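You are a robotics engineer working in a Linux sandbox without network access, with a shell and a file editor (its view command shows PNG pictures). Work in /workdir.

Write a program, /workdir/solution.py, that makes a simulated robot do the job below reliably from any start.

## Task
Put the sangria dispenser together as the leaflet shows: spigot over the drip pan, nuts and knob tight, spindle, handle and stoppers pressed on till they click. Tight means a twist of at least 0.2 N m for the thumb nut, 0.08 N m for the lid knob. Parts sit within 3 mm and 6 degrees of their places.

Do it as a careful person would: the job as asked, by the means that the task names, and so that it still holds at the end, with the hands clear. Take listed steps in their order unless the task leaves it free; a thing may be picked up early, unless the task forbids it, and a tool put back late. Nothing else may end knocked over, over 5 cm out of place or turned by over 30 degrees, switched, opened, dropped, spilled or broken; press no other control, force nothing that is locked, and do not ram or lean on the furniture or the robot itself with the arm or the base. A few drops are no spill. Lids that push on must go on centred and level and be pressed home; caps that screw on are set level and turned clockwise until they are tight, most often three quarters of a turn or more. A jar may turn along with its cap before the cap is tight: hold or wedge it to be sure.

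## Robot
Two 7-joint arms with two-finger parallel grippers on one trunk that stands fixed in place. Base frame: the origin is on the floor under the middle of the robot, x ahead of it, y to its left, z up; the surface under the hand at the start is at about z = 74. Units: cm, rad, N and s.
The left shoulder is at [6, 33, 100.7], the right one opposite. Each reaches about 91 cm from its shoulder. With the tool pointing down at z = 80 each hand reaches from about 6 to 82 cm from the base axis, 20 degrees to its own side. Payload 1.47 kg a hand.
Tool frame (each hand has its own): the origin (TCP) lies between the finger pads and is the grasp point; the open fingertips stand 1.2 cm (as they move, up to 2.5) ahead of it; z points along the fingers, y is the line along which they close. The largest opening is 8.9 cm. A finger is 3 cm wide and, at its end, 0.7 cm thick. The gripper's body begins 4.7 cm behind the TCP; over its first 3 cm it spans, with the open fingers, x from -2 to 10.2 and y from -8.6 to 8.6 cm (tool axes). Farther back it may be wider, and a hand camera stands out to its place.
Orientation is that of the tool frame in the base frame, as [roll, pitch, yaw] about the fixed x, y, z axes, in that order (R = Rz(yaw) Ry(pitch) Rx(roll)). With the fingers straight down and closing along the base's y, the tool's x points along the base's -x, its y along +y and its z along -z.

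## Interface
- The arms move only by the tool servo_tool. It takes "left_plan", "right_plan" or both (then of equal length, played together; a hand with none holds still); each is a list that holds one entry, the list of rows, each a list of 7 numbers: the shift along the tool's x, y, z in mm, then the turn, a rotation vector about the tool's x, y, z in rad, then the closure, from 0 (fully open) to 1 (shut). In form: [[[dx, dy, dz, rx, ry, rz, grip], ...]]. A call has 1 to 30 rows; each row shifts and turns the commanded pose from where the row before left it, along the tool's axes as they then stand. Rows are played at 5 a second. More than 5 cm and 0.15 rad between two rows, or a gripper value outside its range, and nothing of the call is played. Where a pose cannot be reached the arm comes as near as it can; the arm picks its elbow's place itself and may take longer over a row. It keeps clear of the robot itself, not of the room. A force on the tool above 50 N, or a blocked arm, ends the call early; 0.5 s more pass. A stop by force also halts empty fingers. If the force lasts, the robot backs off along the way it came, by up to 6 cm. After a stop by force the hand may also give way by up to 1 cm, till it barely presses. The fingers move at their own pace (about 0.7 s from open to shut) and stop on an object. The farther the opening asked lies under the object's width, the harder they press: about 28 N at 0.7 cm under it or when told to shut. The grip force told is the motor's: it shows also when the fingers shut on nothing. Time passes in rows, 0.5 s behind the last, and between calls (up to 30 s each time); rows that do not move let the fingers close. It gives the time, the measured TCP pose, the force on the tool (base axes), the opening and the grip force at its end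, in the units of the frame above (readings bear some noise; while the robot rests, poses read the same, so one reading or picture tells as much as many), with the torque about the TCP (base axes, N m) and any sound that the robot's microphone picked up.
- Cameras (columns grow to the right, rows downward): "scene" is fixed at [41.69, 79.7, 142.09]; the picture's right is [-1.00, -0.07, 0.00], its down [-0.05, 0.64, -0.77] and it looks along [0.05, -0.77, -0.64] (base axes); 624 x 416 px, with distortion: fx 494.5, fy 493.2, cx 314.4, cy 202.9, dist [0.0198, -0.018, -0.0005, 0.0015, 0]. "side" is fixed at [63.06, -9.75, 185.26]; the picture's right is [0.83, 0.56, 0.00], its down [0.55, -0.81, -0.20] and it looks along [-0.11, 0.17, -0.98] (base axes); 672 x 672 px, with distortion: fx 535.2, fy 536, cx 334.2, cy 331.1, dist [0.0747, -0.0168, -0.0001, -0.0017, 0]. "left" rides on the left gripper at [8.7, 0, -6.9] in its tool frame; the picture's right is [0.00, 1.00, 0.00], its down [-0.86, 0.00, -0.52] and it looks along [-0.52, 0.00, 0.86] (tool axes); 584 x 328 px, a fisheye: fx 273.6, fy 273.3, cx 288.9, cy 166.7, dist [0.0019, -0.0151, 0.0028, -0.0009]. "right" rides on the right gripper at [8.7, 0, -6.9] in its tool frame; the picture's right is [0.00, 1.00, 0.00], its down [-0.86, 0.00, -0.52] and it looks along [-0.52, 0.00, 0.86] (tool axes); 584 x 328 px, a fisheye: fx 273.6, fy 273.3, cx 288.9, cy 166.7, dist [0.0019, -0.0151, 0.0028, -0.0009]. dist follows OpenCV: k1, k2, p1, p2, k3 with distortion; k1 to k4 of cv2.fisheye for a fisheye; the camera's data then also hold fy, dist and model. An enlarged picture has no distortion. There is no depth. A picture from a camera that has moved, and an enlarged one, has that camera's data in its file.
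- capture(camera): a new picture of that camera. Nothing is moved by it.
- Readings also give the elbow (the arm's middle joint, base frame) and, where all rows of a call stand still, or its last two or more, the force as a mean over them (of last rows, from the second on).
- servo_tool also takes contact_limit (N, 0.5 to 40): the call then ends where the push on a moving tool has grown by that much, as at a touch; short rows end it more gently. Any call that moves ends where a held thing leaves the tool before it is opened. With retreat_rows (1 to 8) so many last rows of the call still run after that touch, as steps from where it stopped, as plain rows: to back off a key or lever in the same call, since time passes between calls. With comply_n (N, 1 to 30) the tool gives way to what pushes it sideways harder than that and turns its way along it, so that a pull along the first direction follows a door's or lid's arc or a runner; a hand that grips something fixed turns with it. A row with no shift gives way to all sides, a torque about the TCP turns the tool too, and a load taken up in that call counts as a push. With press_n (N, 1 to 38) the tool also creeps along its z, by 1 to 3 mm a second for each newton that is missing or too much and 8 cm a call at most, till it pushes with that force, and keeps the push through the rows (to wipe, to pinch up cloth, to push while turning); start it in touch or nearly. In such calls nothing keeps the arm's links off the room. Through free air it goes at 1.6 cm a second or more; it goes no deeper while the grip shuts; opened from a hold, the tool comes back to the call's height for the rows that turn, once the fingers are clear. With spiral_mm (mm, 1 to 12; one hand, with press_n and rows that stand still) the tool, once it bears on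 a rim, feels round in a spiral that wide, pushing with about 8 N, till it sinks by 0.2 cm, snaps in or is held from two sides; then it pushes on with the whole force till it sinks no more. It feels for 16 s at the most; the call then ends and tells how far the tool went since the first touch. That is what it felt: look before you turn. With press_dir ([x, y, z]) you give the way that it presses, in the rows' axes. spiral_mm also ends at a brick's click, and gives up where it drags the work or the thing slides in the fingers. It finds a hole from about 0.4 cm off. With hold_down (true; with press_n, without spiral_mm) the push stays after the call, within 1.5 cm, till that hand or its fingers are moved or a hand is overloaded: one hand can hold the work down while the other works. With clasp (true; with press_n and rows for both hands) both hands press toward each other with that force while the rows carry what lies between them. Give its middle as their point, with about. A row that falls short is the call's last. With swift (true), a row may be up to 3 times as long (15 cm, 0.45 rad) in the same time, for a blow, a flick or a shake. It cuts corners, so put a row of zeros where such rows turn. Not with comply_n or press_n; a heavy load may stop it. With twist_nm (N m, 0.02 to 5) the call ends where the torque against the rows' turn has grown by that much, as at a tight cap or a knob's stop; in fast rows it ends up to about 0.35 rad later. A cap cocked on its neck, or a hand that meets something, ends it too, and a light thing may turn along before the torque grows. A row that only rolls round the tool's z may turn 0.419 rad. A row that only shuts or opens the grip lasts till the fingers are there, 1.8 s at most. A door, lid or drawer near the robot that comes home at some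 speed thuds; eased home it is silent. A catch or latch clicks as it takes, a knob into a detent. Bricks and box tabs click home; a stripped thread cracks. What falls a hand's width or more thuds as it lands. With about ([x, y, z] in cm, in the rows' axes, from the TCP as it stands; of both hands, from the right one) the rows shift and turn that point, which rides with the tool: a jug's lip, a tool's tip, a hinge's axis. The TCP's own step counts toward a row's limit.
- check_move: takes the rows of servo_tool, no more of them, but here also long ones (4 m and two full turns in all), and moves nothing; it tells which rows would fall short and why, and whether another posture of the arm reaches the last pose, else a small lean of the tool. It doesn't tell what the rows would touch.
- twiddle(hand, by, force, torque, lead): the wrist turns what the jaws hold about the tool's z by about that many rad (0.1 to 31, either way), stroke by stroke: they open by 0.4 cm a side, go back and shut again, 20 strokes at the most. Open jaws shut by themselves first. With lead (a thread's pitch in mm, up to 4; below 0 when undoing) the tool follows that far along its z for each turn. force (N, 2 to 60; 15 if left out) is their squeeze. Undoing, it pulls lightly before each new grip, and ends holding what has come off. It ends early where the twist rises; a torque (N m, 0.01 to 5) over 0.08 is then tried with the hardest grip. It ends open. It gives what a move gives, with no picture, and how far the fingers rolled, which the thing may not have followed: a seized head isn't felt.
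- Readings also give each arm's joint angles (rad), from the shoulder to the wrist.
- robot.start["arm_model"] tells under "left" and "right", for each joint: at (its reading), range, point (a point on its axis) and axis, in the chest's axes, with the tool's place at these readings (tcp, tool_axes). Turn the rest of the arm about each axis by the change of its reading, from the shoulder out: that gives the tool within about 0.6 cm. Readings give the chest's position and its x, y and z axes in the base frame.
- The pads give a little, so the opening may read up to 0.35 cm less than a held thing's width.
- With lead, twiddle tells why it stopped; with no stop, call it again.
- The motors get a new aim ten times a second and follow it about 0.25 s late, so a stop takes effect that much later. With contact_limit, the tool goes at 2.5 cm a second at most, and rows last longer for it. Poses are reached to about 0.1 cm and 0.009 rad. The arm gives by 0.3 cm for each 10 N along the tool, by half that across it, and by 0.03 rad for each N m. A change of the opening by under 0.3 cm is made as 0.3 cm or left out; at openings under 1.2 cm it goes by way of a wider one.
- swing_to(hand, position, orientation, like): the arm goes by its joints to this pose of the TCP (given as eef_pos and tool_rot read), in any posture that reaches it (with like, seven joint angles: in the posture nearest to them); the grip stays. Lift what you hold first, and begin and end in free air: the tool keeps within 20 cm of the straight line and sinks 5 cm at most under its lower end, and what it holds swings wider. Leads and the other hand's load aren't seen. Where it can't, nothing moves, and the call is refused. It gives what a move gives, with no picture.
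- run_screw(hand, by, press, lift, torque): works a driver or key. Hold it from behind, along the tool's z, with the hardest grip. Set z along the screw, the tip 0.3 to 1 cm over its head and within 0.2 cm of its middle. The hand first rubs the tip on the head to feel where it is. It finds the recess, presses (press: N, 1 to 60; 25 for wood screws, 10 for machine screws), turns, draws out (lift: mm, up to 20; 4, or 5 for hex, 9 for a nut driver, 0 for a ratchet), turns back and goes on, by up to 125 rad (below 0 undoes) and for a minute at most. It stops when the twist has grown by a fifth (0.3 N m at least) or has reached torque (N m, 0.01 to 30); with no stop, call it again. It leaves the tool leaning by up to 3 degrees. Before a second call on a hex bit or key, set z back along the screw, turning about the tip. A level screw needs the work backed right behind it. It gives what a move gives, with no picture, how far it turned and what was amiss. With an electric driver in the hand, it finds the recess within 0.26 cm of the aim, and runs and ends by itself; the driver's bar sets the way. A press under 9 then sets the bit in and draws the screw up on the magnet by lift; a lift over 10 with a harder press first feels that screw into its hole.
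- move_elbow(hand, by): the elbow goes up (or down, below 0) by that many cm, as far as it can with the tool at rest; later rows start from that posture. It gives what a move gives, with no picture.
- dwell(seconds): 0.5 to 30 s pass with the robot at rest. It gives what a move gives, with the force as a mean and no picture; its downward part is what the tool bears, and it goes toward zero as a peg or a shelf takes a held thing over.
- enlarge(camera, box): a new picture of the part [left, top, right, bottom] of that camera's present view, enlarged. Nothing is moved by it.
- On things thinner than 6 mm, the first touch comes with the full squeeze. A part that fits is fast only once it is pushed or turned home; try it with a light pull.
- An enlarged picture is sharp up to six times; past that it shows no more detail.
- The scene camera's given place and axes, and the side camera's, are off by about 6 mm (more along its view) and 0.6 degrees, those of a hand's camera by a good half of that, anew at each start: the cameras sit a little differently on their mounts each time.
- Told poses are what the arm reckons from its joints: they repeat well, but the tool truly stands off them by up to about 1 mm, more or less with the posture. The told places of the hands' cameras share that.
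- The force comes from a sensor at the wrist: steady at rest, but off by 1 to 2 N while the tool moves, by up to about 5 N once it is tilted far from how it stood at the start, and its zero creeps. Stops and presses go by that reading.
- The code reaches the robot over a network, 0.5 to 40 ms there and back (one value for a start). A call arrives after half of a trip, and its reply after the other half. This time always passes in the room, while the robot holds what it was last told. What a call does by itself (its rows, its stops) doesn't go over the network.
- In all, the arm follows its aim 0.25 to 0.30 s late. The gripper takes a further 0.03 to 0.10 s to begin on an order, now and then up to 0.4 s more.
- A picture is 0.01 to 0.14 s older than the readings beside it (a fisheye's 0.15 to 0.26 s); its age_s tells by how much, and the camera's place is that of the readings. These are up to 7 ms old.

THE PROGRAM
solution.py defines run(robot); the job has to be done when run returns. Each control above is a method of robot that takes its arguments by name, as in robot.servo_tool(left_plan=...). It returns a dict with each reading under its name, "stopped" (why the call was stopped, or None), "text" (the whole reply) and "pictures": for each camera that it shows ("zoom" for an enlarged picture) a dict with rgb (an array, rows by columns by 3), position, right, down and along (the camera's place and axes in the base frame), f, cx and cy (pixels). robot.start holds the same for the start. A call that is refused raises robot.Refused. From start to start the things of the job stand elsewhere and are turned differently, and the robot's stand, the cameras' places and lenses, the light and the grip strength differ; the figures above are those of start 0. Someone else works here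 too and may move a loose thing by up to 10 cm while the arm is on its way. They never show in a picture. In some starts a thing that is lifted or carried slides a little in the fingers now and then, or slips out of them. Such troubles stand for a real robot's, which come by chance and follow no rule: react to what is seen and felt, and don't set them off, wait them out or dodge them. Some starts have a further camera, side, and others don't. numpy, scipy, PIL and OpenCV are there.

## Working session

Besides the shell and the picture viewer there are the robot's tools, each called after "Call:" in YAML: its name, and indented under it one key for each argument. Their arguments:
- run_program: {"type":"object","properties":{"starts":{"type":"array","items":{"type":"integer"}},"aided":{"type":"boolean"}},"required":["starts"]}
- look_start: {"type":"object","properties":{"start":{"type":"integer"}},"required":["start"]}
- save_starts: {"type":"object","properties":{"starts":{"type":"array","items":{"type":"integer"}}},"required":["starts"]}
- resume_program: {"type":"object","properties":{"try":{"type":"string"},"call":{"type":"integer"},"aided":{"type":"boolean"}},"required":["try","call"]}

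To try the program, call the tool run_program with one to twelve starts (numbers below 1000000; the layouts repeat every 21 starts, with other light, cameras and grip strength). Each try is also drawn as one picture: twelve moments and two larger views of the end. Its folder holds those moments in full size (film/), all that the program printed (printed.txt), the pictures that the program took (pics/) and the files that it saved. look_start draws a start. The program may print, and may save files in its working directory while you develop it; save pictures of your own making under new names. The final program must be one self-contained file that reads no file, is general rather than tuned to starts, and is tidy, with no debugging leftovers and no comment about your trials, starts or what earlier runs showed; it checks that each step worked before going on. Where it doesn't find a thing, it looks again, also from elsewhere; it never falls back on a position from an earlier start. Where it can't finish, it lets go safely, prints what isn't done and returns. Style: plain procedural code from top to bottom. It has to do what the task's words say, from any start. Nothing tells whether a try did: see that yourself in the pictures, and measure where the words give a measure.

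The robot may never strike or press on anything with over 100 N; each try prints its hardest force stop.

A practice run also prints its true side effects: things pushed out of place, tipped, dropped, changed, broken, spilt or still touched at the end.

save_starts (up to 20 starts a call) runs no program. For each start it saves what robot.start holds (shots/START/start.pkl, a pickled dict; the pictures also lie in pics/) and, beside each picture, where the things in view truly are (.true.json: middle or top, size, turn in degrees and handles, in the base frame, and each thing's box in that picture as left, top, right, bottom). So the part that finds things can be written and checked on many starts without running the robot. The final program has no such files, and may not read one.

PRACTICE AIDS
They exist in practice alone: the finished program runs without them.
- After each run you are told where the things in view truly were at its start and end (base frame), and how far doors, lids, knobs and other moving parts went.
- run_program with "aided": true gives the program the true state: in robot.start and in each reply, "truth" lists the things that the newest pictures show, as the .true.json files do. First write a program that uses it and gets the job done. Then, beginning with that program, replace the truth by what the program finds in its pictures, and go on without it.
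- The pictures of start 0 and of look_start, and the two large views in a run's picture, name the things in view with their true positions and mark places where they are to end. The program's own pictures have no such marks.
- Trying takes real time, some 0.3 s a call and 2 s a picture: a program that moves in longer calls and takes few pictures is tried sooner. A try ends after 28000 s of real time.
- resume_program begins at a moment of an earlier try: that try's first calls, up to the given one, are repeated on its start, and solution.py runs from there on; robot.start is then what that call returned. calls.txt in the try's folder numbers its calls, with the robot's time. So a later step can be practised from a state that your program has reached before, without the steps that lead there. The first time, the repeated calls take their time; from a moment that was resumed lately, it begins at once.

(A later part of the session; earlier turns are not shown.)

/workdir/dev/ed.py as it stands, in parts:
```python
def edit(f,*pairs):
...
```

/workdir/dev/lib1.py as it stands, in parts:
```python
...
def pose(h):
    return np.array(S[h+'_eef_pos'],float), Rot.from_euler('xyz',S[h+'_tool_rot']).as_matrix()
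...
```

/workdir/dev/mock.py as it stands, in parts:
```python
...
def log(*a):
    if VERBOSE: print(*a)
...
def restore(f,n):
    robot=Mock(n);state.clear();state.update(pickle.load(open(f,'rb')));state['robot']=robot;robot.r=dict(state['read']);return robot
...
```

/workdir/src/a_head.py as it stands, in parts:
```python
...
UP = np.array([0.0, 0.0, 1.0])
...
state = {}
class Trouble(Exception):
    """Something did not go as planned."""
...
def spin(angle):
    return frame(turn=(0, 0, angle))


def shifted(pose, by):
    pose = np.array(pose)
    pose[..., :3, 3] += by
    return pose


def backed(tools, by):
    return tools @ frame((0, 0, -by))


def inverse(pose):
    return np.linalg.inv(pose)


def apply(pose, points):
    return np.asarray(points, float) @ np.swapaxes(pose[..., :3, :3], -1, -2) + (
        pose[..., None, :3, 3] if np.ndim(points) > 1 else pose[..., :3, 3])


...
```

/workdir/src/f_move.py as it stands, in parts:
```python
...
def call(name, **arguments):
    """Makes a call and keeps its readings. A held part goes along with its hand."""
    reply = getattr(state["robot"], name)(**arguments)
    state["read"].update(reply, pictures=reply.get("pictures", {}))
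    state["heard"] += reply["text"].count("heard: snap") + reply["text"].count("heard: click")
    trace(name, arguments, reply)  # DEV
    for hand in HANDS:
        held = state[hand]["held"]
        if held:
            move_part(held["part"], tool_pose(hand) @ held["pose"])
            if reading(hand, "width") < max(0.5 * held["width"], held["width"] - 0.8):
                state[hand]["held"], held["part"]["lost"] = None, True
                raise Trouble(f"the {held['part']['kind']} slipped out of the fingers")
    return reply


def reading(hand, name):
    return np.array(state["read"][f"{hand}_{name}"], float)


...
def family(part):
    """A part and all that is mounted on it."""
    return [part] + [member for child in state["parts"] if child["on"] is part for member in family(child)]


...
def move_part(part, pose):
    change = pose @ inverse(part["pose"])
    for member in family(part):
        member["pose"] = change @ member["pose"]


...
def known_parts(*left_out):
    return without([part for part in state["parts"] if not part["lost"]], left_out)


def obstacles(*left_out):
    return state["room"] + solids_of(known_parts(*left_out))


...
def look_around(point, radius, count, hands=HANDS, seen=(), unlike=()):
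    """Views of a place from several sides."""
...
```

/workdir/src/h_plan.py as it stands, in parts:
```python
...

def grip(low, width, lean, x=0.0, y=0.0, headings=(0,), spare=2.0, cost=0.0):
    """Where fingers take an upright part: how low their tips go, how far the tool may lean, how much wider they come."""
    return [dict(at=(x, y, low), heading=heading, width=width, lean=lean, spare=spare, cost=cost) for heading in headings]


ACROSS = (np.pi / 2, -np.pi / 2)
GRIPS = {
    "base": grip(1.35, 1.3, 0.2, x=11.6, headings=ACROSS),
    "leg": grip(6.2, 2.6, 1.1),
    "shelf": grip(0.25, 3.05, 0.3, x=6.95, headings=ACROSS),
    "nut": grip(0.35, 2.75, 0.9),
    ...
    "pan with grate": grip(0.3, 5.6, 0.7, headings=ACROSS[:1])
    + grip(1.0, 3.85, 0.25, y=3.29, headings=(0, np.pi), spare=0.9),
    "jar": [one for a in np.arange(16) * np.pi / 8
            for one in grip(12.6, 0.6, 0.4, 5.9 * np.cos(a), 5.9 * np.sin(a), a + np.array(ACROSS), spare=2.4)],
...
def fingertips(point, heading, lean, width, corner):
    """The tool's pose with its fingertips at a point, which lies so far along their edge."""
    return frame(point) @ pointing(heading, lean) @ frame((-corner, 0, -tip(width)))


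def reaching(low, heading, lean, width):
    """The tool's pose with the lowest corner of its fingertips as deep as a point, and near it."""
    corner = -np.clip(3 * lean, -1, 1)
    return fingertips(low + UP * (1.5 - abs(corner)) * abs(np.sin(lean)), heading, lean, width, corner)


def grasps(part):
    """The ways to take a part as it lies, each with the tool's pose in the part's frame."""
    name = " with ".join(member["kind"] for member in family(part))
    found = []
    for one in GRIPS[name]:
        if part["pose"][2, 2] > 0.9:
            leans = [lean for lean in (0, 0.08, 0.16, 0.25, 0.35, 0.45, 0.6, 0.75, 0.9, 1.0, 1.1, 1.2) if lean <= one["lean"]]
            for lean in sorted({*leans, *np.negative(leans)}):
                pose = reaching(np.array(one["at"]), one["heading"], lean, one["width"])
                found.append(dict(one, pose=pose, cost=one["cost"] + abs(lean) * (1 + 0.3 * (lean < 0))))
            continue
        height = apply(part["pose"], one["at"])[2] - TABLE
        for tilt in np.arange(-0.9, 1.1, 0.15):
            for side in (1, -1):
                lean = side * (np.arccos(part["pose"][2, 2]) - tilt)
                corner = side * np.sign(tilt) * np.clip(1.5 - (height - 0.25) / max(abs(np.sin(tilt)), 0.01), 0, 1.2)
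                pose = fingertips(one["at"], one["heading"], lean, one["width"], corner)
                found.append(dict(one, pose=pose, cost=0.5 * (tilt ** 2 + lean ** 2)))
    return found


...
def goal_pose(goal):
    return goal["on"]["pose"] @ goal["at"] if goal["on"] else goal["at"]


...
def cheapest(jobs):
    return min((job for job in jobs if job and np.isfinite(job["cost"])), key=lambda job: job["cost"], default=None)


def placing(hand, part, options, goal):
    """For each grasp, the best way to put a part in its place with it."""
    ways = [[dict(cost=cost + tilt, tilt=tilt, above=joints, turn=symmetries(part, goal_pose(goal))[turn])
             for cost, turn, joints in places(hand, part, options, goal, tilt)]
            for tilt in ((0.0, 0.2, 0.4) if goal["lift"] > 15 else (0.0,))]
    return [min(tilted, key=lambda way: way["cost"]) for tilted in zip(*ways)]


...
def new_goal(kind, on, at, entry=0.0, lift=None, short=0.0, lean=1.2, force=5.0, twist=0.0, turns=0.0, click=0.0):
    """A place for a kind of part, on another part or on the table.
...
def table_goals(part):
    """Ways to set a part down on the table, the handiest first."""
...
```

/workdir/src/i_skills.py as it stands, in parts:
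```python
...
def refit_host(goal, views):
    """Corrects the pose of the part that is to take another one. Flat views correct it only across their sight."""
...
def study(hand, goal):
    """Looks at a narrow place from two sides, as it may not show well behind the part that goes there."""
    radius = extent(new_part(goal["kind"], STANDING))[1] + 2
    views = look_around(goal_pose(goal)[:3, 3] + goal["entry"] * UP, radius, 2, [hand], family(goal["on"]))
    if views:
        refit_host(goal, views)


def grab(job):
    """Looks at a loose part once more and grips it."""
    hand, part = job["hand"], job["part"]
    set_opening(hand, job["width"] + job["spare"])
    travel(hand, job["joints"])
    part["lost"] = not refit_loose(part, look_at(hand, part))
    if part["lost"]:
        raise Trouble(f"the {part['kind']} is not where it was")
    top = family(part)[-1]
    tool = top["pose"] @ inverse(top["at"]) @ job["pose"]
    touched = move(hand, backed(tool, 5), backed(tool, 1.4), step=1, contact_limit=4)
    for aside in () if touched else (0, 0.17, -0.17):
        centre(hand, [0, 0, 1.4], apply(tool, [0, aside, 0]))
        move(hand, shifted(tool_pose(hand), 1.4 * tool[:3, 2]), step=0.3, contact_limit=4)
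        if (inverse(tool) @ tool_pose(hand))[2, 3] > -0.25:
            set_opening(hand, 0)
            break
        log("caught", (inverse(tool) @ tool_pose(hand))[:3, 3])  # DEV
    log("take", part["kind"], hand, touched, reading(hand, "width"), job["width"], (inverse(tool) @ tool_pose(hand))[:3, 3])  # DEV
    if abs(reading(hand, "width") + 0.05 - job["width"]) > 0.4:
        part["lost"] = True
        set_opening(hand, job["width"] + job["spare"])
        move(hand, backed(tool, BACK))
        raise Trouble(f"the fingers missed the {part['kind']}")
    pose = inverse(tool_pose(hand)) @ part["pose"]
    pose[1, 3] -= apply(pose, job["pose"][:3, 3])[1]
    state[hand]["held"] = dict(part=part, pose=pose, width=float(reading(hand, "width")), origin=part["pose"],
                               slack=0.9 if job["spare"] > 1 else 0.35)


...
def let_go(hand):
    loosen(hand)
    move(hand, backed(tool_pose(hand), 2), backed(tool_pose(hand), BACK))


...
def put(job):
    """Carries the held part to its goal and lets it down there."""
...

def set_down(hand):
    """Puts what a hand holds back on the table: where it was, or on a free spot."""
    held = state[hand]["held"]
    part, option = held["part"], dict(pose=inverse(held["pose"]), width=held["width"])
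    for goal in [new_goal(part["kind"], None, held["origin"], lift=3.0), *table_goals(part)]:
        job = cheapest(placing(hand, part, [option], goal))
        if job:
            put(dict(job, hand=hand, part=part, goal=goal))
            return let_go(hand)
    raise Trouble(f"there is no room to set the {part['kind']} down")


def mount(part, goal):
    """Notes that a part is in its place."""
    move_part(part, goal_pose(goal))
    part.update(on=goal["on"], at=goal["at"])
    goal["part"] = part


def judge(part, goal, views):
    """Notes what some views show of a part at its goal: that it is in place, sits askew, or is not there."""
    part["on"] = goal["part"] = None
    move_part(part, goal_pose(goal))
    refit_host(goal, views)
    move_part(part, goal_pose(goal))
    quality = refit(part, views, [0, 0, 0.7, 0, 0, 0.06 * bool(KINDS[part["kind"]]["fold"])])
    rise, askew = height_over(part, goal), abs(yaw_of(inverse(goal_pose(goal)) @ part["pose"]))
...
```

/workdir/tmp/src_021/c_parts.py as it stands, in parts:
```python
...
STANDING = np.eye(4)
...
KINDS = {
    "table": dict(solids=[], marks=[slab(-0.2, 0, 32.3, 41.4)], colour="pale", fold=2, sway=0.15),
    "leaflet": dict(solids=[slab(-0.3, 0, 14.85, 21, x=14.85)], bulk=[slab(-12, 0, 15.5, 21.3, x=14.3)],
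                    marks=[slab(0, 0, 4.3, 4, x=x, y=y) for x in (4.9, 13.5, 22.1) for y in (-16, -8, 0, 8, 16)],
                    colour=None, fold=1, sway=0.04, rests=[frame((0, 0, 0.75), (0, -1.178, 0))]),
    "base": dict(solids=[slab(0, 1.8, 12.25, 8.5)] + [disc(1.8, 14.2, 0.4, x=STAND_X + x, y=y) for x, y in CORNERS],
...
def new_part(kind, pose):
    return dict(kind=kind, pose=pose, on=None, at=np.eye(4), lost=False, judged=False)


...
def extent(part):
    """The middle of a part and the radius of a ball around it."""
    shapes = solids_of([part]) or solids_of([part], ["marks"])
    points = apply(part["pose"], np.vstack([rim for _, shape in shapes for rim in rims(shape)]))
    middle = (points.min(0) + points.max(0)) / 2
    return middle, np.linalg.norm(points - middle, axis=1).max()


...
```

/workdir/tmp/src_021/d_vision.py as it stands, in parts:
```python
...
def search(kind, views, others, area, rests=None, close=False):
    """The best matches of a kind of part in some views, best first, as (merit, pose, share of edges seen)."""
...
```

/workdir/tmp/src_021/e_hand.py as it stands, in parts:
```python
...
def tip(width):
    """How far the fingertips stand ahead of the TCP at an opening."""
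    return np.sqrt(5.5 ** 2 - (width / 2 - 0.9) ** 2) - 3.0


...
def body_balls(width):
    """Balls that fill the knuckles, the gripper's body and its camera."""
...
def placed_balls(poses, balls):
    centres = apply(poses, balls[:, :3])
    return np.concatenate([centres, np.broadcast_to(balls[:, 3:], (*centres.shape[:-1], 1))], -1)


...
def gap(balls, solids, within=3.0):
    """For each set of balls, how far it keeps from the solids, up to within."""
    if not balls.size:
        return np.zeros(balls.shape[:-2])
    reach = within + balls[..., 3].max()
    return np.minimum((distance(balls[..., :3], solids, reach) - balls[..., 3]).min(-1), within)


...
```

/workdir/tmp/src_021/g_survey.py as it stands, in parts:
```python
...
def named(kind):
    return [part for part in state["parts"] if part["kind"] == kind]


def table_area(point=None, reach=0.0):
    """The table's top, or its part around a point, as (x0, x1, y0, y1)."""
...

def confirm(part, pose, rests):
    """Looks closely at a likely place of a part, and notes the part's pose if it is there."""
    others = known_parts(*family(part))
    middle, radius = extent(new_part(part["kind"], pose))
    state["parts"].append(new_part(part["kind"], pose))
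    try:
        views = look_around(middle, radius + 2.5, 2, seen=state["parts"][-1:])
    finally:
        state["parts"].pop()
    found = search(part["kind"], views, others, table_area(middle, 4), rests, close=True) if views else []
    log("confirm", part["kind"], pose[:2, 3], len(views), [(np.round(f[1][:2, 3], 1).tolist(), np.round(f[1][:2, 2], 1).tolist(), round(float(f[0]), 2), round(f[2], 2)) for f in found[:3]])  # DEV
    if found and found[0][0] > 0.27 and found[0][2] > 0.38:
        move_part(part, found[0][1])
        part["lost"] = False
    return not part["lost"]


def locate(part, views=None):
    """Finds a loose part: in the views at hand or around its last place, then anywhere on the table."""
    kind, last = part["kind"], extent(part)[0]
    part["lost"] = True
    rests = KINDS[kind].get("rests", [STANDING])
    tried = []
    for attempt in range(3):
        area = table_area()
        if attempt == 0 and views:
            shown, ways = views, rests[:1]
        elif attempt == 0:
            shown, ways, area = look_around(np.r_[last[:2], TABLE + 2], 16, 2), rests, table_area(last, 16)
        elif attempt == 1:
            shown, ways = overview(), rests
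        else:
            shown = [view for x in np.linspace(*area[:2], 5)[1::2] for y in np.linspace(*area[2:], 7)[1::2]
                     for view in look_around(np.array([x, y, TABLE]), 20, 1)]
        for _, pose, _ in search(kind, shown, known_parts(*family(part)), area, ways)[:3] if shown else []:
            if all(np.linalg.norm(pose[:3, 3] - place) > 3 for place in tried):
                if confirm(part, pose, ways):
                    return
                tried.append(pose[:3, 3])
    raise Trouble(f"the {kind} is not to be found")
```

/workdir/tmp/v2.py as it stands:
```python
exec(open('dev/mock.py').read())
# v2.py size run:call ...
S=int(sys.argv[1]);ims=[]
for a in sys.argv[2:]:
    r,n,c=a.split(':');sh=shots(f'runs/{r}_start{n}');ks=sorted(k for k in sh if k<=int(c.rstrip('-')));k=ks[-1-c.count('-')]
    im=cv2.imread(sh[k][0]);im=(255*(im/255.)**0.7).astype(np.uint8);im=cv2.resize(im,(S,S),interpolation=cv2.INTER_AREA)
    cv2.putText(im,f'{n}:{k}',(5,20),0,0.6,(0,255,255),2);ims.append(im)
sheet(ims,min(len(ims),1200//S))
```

```bash
cd /workdir && cat > tmp/lg.sh <<'EOF'
# lg RUN START [width] : compact log
lg(){ sed -E 's/([0-9]\.[0-9]{2})[0-9]/\1/g; s/ +/ /g; s/-0\. /0 /g; s/ 0\. / 0 /g; s/-?0\.00/0/g; s/\[ /[/g; s/ \]/]/g; s/ True//; s/\[0 0 -?0\.?\]$//' runs/$1_start$2/log.txt | grep -v " False \[.*\] *\[\| False \[[^]]*\] *$" | awk '$2=="sink"||$2=="rub"{sub(/\] \[.*/,"]");sub(/^[^[]*/,"");printf "%s",$0;s=1;next}{if(s)print "";s=0;print}' | cut -c1-${3:-300}; }
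EOF
. tmp/lg.sh; lg 022 23 | sed -n '/^1699\/1183 refit pan/,$p' | head -70; python tmp/v2.py 300 022:23:769- 022:23:798 022:23:816 022:23:844- 022:23:844 022:23:857 022:23:914 022:23:1089
```

```text
1699/1183 refit pan 0.59 [0.09 -0.01 0] 
1699/1183 check grate 0 0 0
1714/1196 confirm grate [43.17 9.26] 2 [([44.3, 12.9], [0.0, -0.0], 0.09, 0.08), ([44.7, 7.4], [-0.0, -0.0], 0.09, 0.09), ([44.4, 8.3], [-0.0, 0.0], 0.09, 0.08)]
1726/1202 confirm grate [59.99 15.05] 2 [([58.4, 14.8], [-0.0, -0.0], 0.12, 0.12), ([57.3, 14.7], [-0.0, 0.0], 0.1, 0.13), ([58.4, 13.6], [-0.0, 0.0], 0.1, 0.12)]
1758/1226 confirm grate [77.31 3.26] 2 [([77.1, 3.3], [0.0, -0.0], 0.63, 0.64), ([77.1, 3.3], [-0.0, -0.0], 0.59, 0.64), ([76.1, 2.8], [0.0, -0.0], 0.53, 0.57)]
1758/1226 JOB grate -> None right cost 3.21 tilt 0 lean 0.35 [77.08 3.27 74.] [45.40 24.65 74.]
1772/1232 refit grate 0.69 [-0.01 -0.08 0] 
1782/1238 take grate right False 4.8 4.80 [-0.06 -0.03 -0.01]
1788/1243 refit grate 0.75 [-0.02 0 -0.09] 
1788/1243 slid [0 0 -0.11] sight [0.01 -0.46 -0.88]
[0.03 0.02 -0.09]
1798/1250 refit grate 0.69 [0.01 0.07 0] 
1798/1250 JOB grate -> pan right cost 0.94 tilt 0 lean 0 [45.41 24.72 74.] [52.11 15.73 74.2]
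1803/1256 refit pan 0.56 [-0.04 0.16 0] 
1807/1260 refit grate 0.76 [0.02 0.01 0] 
1814/1264 take grate right False 4.8 4.80 [0 0 0.01]
1819/1268 refit grate 0.72 [0.01 -0.14 -0.08] [0. 0 0.]
1819/1268 slid [0.03 0 -0.01] sight [0.01 -0.70 -0.71]
1819/1269 refit pan 0.62 [0 -0.16 0] 
[0.03 0.02 0.74]
1827/1277 refit pan 0.62 [0.08 0.04 0] [0. 0 0]
1827/1277 refit grate 0.58 [0. 0 0.04] 
1827/1277 check grate 0.58 0.04 0
1827/1277 JOB pan -> base left cost 1.27 tilt 0 lean 0.25 [52.15 15.77 74.] [46.23 -4.46 75.2]
1835/1283 refit pan 0.63 [-0.03 0.22 0] 
1835/1283 refit grate 0.69 [0.04 0 0] 
1842/1288 caught [-0.03 -0.03 -0.91]
1850/1291 take pan left False 3.92 3.85 [0.01 0.18 0]
1863/1297 refit pan 0.68 [0.05 -0.10 0.08] [0 0. -0.]
1863/1297 slid [0.05 -0.16 0.05] sight [0.76 0.23 -0.59]
1863/1298 refit base 0.62 [-0.01 -0.16 0] [0. 0 0.]
[-0.01 -0.08 0.66][0.24 0.27 0.12]
1882/1311 refit base 0.65 [0.07 0.06 0] 
1882/1311 refit pan 0.57 [0 0 0.06] 
1882/1311 check pan 0.57 0.06 0
1882/1313 refit pan 0.74 [0.19 0.01 0] 
1882/1313 refit grate 0.53 [0 0. -0.19] 
1882/1313 check grate 0.53 -0.19 0
1882/1313 STEP 12 jar cpu 60 13:08:22
1882/1313 JOB jar -> base left cost 0.69 tilt 0 lean 0 [78.27 21.16 74.] [58.10 -4.61 85.9]
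1888/1319 refit jar 0.54 [0.11 -0.13 0] 
1897/1325 take jar left False 0.47 0.60 [-0.02 -0.01 0.04]
1904/1331 refit jar 0.64 [-0.12 0.06 0.01] [0 0. -0.]
1904/1331 slid [-0.11 0.10 -0.07] sight [0.34 0.34 -0.87]
1904/1332 refit base 0.65 [-0.05 0.11 0] 
[0.02 0.07 -0.01]
1918/1344 refit base 0.69 [0 0 0] 
1918/1344 refit jar 0.63 [0 -0.01 0.13] 
1918/1344 check jar 0.63 0.13 0
1918/1344 Traceback (most recent call last):
 File "solution.py", line 2010, in run
 assemble()
 ~~~~~~~~^^
 File "solution.py", line 1956, in assemble
 advance(goal)
 ~~~~~~~^^^^^^
 File "solution.py", line 1937, in advance
 carry_out(job)
 ~~~~~~~~~^^^^^
 File "solution.py", line 1892, in carry_out
 inspect_load(part, hand)
 ~~~~~~~~~~~~^^^^^^^^^^^^
 File "solution.py", line 1899, in inspect_load
 inspect(goal["part"], goal, hand)
 ~~~~~~~^^^^^^^^^^^^^^^^^^^^^^^^^^
 File "solution.py", line 1524, in inspect
 middle, radius = extent(new_part(part["kind"], goal_pose(goal)))
 ~~~~^^^^^^^^
TypeError: 'NoneType' object is not subscriptable
```

View /workdir/tmp/a.png

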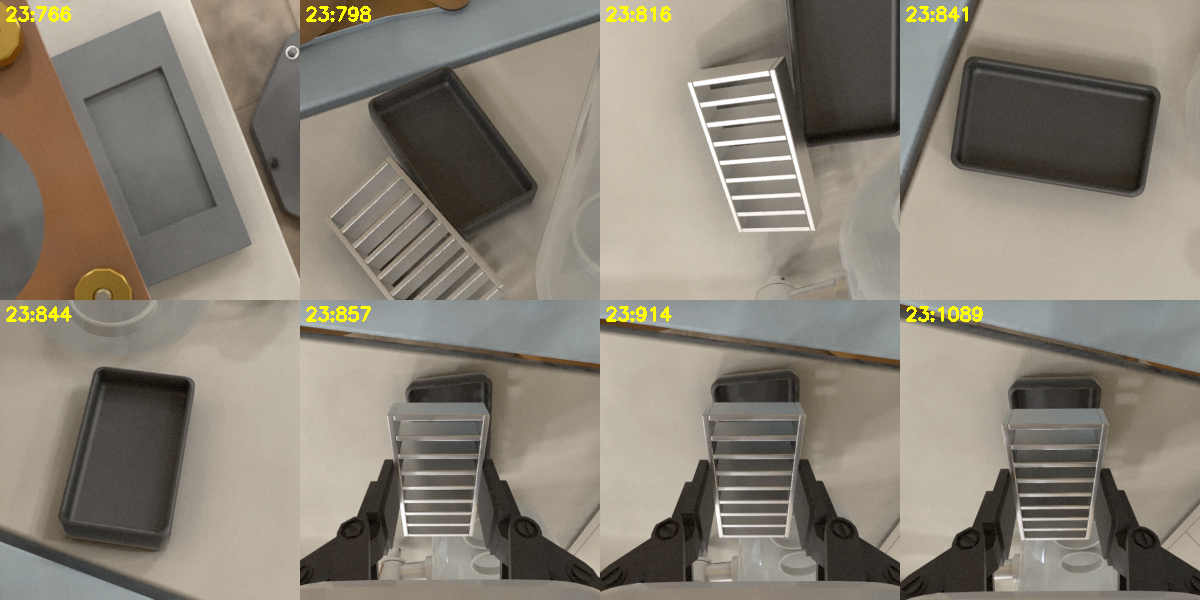

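```bash
cd /workdir && export OMP_NUM_THREADS=1 OPENBLAS_NUM_THREADS=1 && for f in runs/021_start*/ runs/022_start23/; do grep "take pan.* 3.850\|caught.*" $f/log.txt | grep -B2 "take pan" | sed "s|^|${f:5:11} |"; done | cut -c1-100; awk '$1>=1127 && $1<=1131' runs/022_start23/trace.txt | cut -c1-250; python - <<'EOF'
exec(open('dev/mock.py').read())
restore('runs/021_start23/s11.pkl',23)
pan=named('pan')[0];goal=state['steps'][11]
for one in grasps(pan):
    if one['spare']<1 and abs(one['cost']-.25)<.01 and one['heading']==0:
        print(one['pose'].round(2),apply(one['pose'],[[x,0,tip(3.85)] for x in(-1.5,1.5)]))
base=named('base')[0]
for x in (0,.25,.5):
  for lean in (.08,.12,.16,.2,.25):
    T=goal_pose(goal)@fingertips(np.array([x,3.29,1.0+1.5*np.sin(lean)]),0,lean,3.85,0)
    print(x,lean,'%.2f'%gap(placed_balls(np.array([T,backed(T,2),backed(T,4),shifted(T,2.9*UP)]),body_balls(4.2)),obstacles(*family(pan))).min(),end=' | ')
  print()
EOF
```

```text
021_start22 1011/619 take pan right False 3.93 3.850 [ 0.037 -0.069  0.063]
021_start23 1042/658 take pan left False 3.92 3.850 [-0.     0.149 -0.289]
021_start23 --
021_start23 1096/704 caught [-0.018  0.303 -1.347]
021_start23 1098/706 caught [ 0.01  -0.197 -1.478]
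021_start23 1098/706 take pan left False 4.72 3.850 [ 0.01  -0.197 -1.478]
021_start23 1126/728 take pan left False 3.92 3.850 [ 0.049 -0.006 -0.074]
021_start26 1294/791 caught [-0.06   0.027 -0.903]
021_start26 1302/795 take pan right False 3.91 3.850 [-0.006  0.244 -0.194]
021_start26 --
021_start26 1328/816 caught [ 0.086  0.178 -0.837]
021_start26 1332/820 caught [ 0.013 -0.151 -0.789]
021_start26 1332/820 take pan right False 4.83 3.850 [ 0.013 -0.151 -0.789]
021_start26 1365/844 take pan right False 3.91 3.850 [ 0.    -0.01  -0.072]
021_start26 1396/864 take pan right False 3.91 3.850 [-0.073 -0.038 -0.035]
021_start26 1427/886 take pan right False 3.91 3.850 [ 0.026 -0.052 -0.017]
021_start27 978/609 take pan right False 3.92 3.850 [ 0.029 -0.049 -0.265]
021_start28 1001/622 take pan right False 3.93 3.850 [ 0.061 -0.021 -0.336]
021_start29 914/566 caught [ 0.015  0.028 -0.933]
021_start29 918/570 caught [ 0.002  0.239 -0.909]
021_start29 927/575 take pan right False 3.92 3.850 [ 0.009 -0.215 -0.157]
021_start30 1018/648 take pan right False 3.92 3.850 [ 0.034 -0.021 -0.05 ]
022_start23 1598/1107 take pan left False 3.92 3.850 [ 0.06  -0.033 -0.236]
022_start23 1629/1129 take pan left False 3.92 3.850 [-0.001 -0.005 -0.309]
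022_start23 1678/1163 take pan left False 0.28 3.850 [-0.057  0.03   0.066]
022_start23 1842/1288 caught [-0.035 -0.03  -0.91 ]
022_start23 1850/1291 take pan left False 3.92 3.850 [ 0.018  0.188 -0.005]
1127 1622.1 servo l 1  e[52.12, 20.15, 79.01] t[-3.14, 0.251, -0.009] w[0.7, -0.4, -0.1] t[0.05, 0.12, -0.02] w4.72 | 
1128 1623.9 servo l 5 {'contact_limit': 4} e[51.82, 20.1, 77.92] t[-3.14, 0.251, -0.011] w[0.4, 0.1, 1.2] t[0.0, 0.11, -0.02] w4.72 | stopped in row 5 (left hand): the force on the tool changed by as much as was asked; the commanded pose now lies on 
1129 1629.4 servo l 1  e[51.82, 20.11, 78.0] t[3.14, 0.251, -0.012] w[0.7, -1.1, 2.6] t[0.0, 0.15, -0.03] w3.92 | 
1130 1631.6 servo l 4 {'contact_limit': 12} e[51.78, 20.14, 81.87] t[3.142, 0.253, -0.012] w[0.6, 0.0, -0.9] t[0.0, 0.13, -0.01] w3.92 | 
1131 1637.7 swing l 0  e[43.94, 0.21, 104.03] t[3.103, 0.332, -3.02] w[0.4, 0.0, -1.2] t[-0.03, 0.04, -0.01] w1.45 | 
[[ 0.97  0.    0.25  0.13]
 [ 0.   -1.    0.    3.29]
 [ 0.25  0.   -0.97  3.7 ]
 [ 0.    0.    0.    1.  ]] [[-0.727  3.29   1.   ]
 [ 2.18   3.29   1.742]]
0 0.08 -0.69 | 0 0.12 -0.86 | 0 0.16 -1.05 | 0 0.2 -1.26 | 0 0.25 -1.66 | 
0.25 0.08 -0.69 | 0.25 0.12 -0.86 | 0.25 0.16 -1.05 | 0.25 0.2 -1.26 | 0.25 0.25 -1.54 | 
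0.5 0.08 -0.69 | 0.5 0.12 -0.86 | 0.5 0.16 -1.05 | 0.5 0.2 -1.26 | 0.5 0.25 -1.54 | 
```

```bash
cd /workdir && export OMP_NUM_THREADS=1 OPENBLAS_NUM_THREADS=1 && python - <<'EOF'
exec(open('dev/mock.py').read())
restore('runs/021_start23/s11.pkl',23)
pan=named('pan')[0];goal=state['steps'][11]
for x in (0,.2,.4):
  for lean in (.08,.12,.16,.2,.25):
    T=goal_pose(goal)@fingertips(np.array([x,3.29,1.0+1.5*np.sin(lean)]),0,-lean,3.85,0)
    print(x,lean,'%.2f'%gap(placed_balls(np.array([T,backed(T,2),backed(T,4),shifted(T,1.4*UP),shifted(T,2.9*UP)]),body_balls(4.2)),obstacles(*family(pan))).min(),end=' | ')
  print()
EOF
ls tmp | head -80 | tr '\n' ' '; ls runs/008*/pics | head -5
```

```text
0 0.08 0.06 | 0 0.12 0.27 | 0 0.16 0.51 | 0 0.2 0.84 | 0 0.25 1.32 | 
0.2 0.08 0.06 | 0.2 0.12 0.28 | 0.2 0.16 0.58 | 0.2 0.2 0.95 | 0.2 0.25 1.45 | 
0.4 0.08 0.06 | 0.4 0.12 0.32 | 0.4 0.16 0.66 | 0.4 0.2 1.06 | 0.4 0.25 1.59 | 
a.png a1.py b.png cal0.npy j1.py k1.py k2.py leaf.png lg.sh m1.py m2.py mon.sh mon.txt o1 o1.txt o2 o2.txt p.sh p1.py p2.py p3.py p4.py p5.py p6.py r1.py r2.py run.py s1.py s2.py s3.py s4.py src_021 t1.py t10.py t11.py t12.py t13.py t14.py t15.py t16.py t2.py t3.py t4.py t5.py t6.py t7.py t8.py t9.py top.txt v1.py v2.py v3.py 000_left.json
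000_left.png
000_right.json
000_right.png
000_scene.json
```

```bash
cd /workdir && export OMP_NUM_THREADS=1 OPENBLAS_NUM_THREADS=1 && python tmp/v2.py 584 022:23:1297 021:30:652
```

```text
(no output)
```

View /workdir/tmp/a.png

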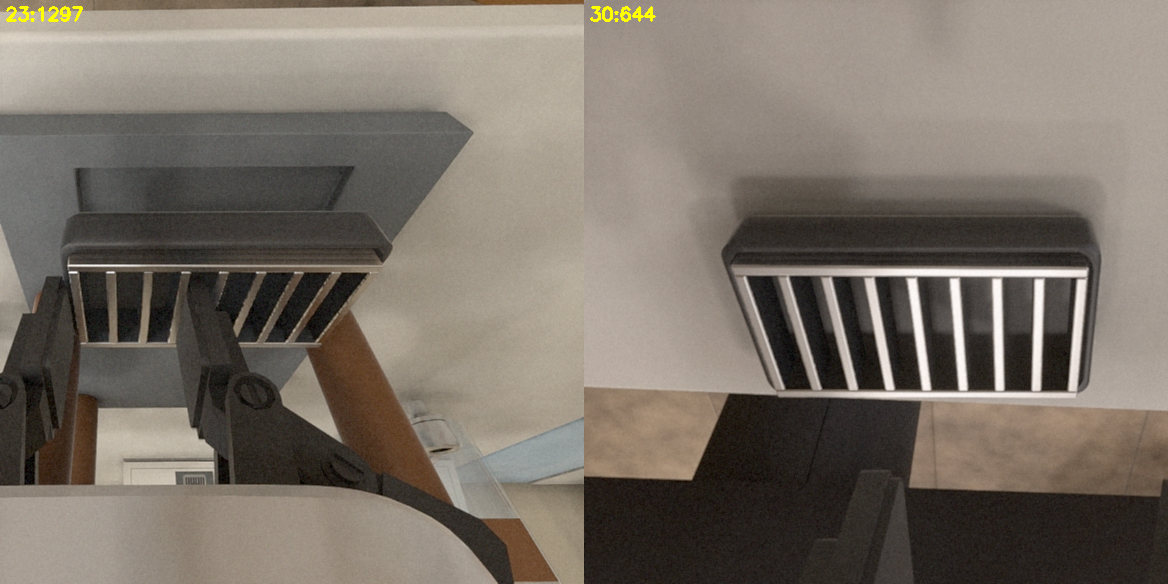

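```bash
cd /workdir && export OMP_NUM_THREADS=1 OPENBLAS_NUM_THREADS=1 && python - <<'EOF'
exec(open('dev/ed.py').read())
edit('h_plan.py',(('def grip(','ACROSS ='),'''def grip(low, width, lean, x=0.0, y=0.0, headings=(0,), spare=2.0, cost=0.0):
    """Where fingers take an upright part: how low their tips go, how far the tool may lean, how much wider they come.

    With little to spare, one finger is in a slot.
    """
    return [dict(at=(x, y, low), heading=heading, width=width, lean=lean, spare=spare, cost=cost, slot=spare < 1)
            for heading in headings]


'''),
('''    + grip(1.0, 3.85, 0.25, y=3.29, headings=(0, np.pi), spare=0.9),
''','''    + grip(0.88, 3.85, 0.16, y=3.29, headings=(0, np.pi), spare=0.9, cost=1)
    + grip(0.88, 3.85, 0.25, y=3.29, headings=(0, np.pi), spare=0.9, cost=2),
'''),
('''def reaching(low, heading, lean, width):
    """The tool's pose with the lowest corner of its fingertips as deep as a point, and near it."""
    corner = -np.clip(3 * lean, -1, 1)
    return fingertips(low + UP * (1.5 - abs(corner)) * abs(np.sin(lean)), heading, lean, width, corner)
''','''def reaching(one, lean):
    """The tool's pose with the lowest corner of its fingertips as deep as a grip asks, and near its point."""
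    corner = 0 if one["slot"] else -np.clip(3 * lean, -1, 1)
    return fingertips(one["at"] + UP * (1.5 - abs(corner)) * abs(np.sin(lean)), one["heading"], lean, one["width"], corner)
'''),
('''                pose = reaching(np.array(one["at"]), one["heading"], lean, one["width"])
                found.append(dict(one, pose=pose, cost''','''                found.append(dict(one, pose=reaching(one, lean), cost'''))
edit('g_survey.py',(('def confirm(','def locate('),'''def recognise(part, views, area, rests):
    """Notes the pose of a part if some close views show it within an area. Tells whether they do."""
    found = search(part["kind"], views, known_parts(*family(part)), area, rests, close=True) if views else []
    found.sort(key=lambda match: -match[0] * match[2])
    log("confirm", part["kind"], area[::2] + 4, len(views), [(np.round(f[1][:2, 3], 1).tolist(), np.round(f[1][:2, 2], 1).tolist(), round(float(f[0]), 2), round(f[2], 2)) for f in found[:2]])  # DEV
    part["lost"] = not (found and found[0][0] > 0.25 and found[0][2] > 0.42)
    if not part["lost"]:
        fold = KINDS[part["kind"]]["fold"] or 1
        poses = [found[0][1] @ spin(2 * np.pi * i / fold) for i in range(fold)]
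        move_part(part, max(poses, key=lambda pose: pose[:3, 0] @ part["pose"][:3, 0]))
    return not part["lost"]


def confirm(part, pose, rests):
    """Looks closely at a likely place of a part. Tells whether it is there."""
    middle, radius = extent(new_part(part["kind"], pose))
    state["parts"].append(new_part(part["kind"], pose))
    try:
        views = look_around(middle, radius + 3, 2, seen=state["parts"][-1:])
    finally:
        state["parts"].pop()
    return recognise(part, views, table_area(middle, 4), rests)


'''))
edit('f_move.py',('''                state[hand]["held"], held["part"]["lost"] = None, True
''','''                held["width"], held["part"]["lost"] = 0.0, True
'''))
edit('i_skills.py',('''    radius = extent(new_part(goal["kind"], STANDING))[1] + 2
    views = look_around(goal_pose(goal)[:3, 3] + goal["entry"] * UP, radius, 2, [hand], family(goal["on"]))
    if views:
        refit_host(goal, views)
''','''    host, mouth = goal["on"], goal_pose(goal)[:3, 3] + goal["entry"] * UP
    views = look_around(mouth, extent(new_part(goal["kind"], STANDING))[1] + 2, 2, [hand], family(host))
    if views and host["on"]:
        refit_host(goal, views)
    elif views and not recognise(host, views, table_area(mouth, 2), [STANDING]):
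        raise Trouble(f"the {host['kind']} is not where it was")
'''),
('''slack=0.9 if job["spare"] > 1 else 0.35)''','''slack=0.35 if job["slot"] else 0.9)'''),
(('def set_down(','def mount('),'''def set_down(hand):
    """Puts what a hand holds back on the table: where it was, or on a free spot.

    After a slip the fingers may hold nothing, or something that hangs from them in an unknown way.
    """
    held = state[hand]["held"]
    part, lift = held["part"], 3.0
    if part["lost"]:
        call("dwell", seconds=1)
        if reading(hand, "width") < 0.25:
            state[hand]["held"] = None
            return
        held["width"], held["slack"], lift = float(reading(hand, "width")), 1.5, 11.0
    option = dict(pose=inverse(held["pose"]), width=held["width"])
    for goal in [new_goal(part["kind"], None, held["origin"]), *table_goals(part)]:
        goal["lift"] = lift
        job = cheapest(placing(hand, part, [option], goal))
        if job:
            put(dict(job, hand=hand, part=part, goal=goal))
            let_go(hand)
            part["lost"] = True
            return
    raise Trouble(f"there is no room to set the {part['kind']} down")


'''))
EOF
./mk.sh; cat tmp/p2.py
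```

```text
2023 solution.py
exec(open('dev/mock.py').read())
def fix(n):
    restore(runof(n)+'/survey.pkl',n);state['reserved']=[]
    for p in state['parts']:p.update(at=np.eye(4),judged=False,lost=False)
    table=state['table'][0]['pose'];state['room']=state['room'][:2]+[(table, slab(0, high, 33, 50, y=side * far)) for side in (-1, 1) for high, far in ((3.5, 97), (10, 103))]
    if n==14:
        named('handle')[0]['pose']=frame((33.7,-15.3,74),(0,0,-0.785))@KINDS['handle']['rests'][0]
if sys.argv[0].endswith('p2.py'):
  for n in map(int,sys.argv[1:]):
    fix(n);out=[];t0=time.time();steps=leaflet_steps();last=None
    try:
      for _ in range(12):
        t=time.time();j=first_job(steps)
        if not j:break
        d=np.linalg.norm((j['part']['pose']-j['goal']['at'])[:2,3])
        move_part(j['part'],j['goal']['at']);out.append(f"<{j['part']['kind'][:5]} {d:.0f} {time.time()-t:.0f}s>")
      mount(named('base')[0],steps[0])
      for g in steps[1:]:
        for _ in range(5):
            t=time.time();j=next_job(g)
            if j['goal'] is g:
                mount(j['part'],g)
                if j['cost']>2:out.append(f"{g['kind'][:4]}:{j['hand'][0]}{j['cost']:.1f}")
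                break
            move_part(j['part'],j['goal']['at']);out.append(f"({j['part']['kind'][:5]} {time.time()-t:.0f}s)")
        else: out.append('LOOP')
        if g['click']:
            for h in HANDS: state['read'][h+'_width']=0
            p=plan_press(g['part']);a=np.arccos(min(1,-p['pose'][2,2]))
            if a>0.05: out.append(f"P{g['kind'][0]}{a:.1f}")
    except Trouble as e: out.append(str(e).upper())
    print(n,' '.join(out[0:]),round(time.time()-t0),flush=True)
```

```bash
cd /workdir && ls && wc -l src/*.py && df -h . | tail -1
```

```text
dev
lay.py
mk.sh
mont.py
pics
rect.py
runs
shots
solution.py
src
start0
tmp
   82 src/a_head.py
   71 src/b_kin.py
  149 src/c_parts.py
  306 src/d_vision.py
   83 src/e_hand.py
  255 src/f_move.py
  120 src/g_survey.py
  237 src/h_plan.py
  385 src/i_skills.py
  176 src/y_steps.py
  135 src/z_run.py
 1999 total
/dev/vda        252G  3.3G   78G   4% /
```

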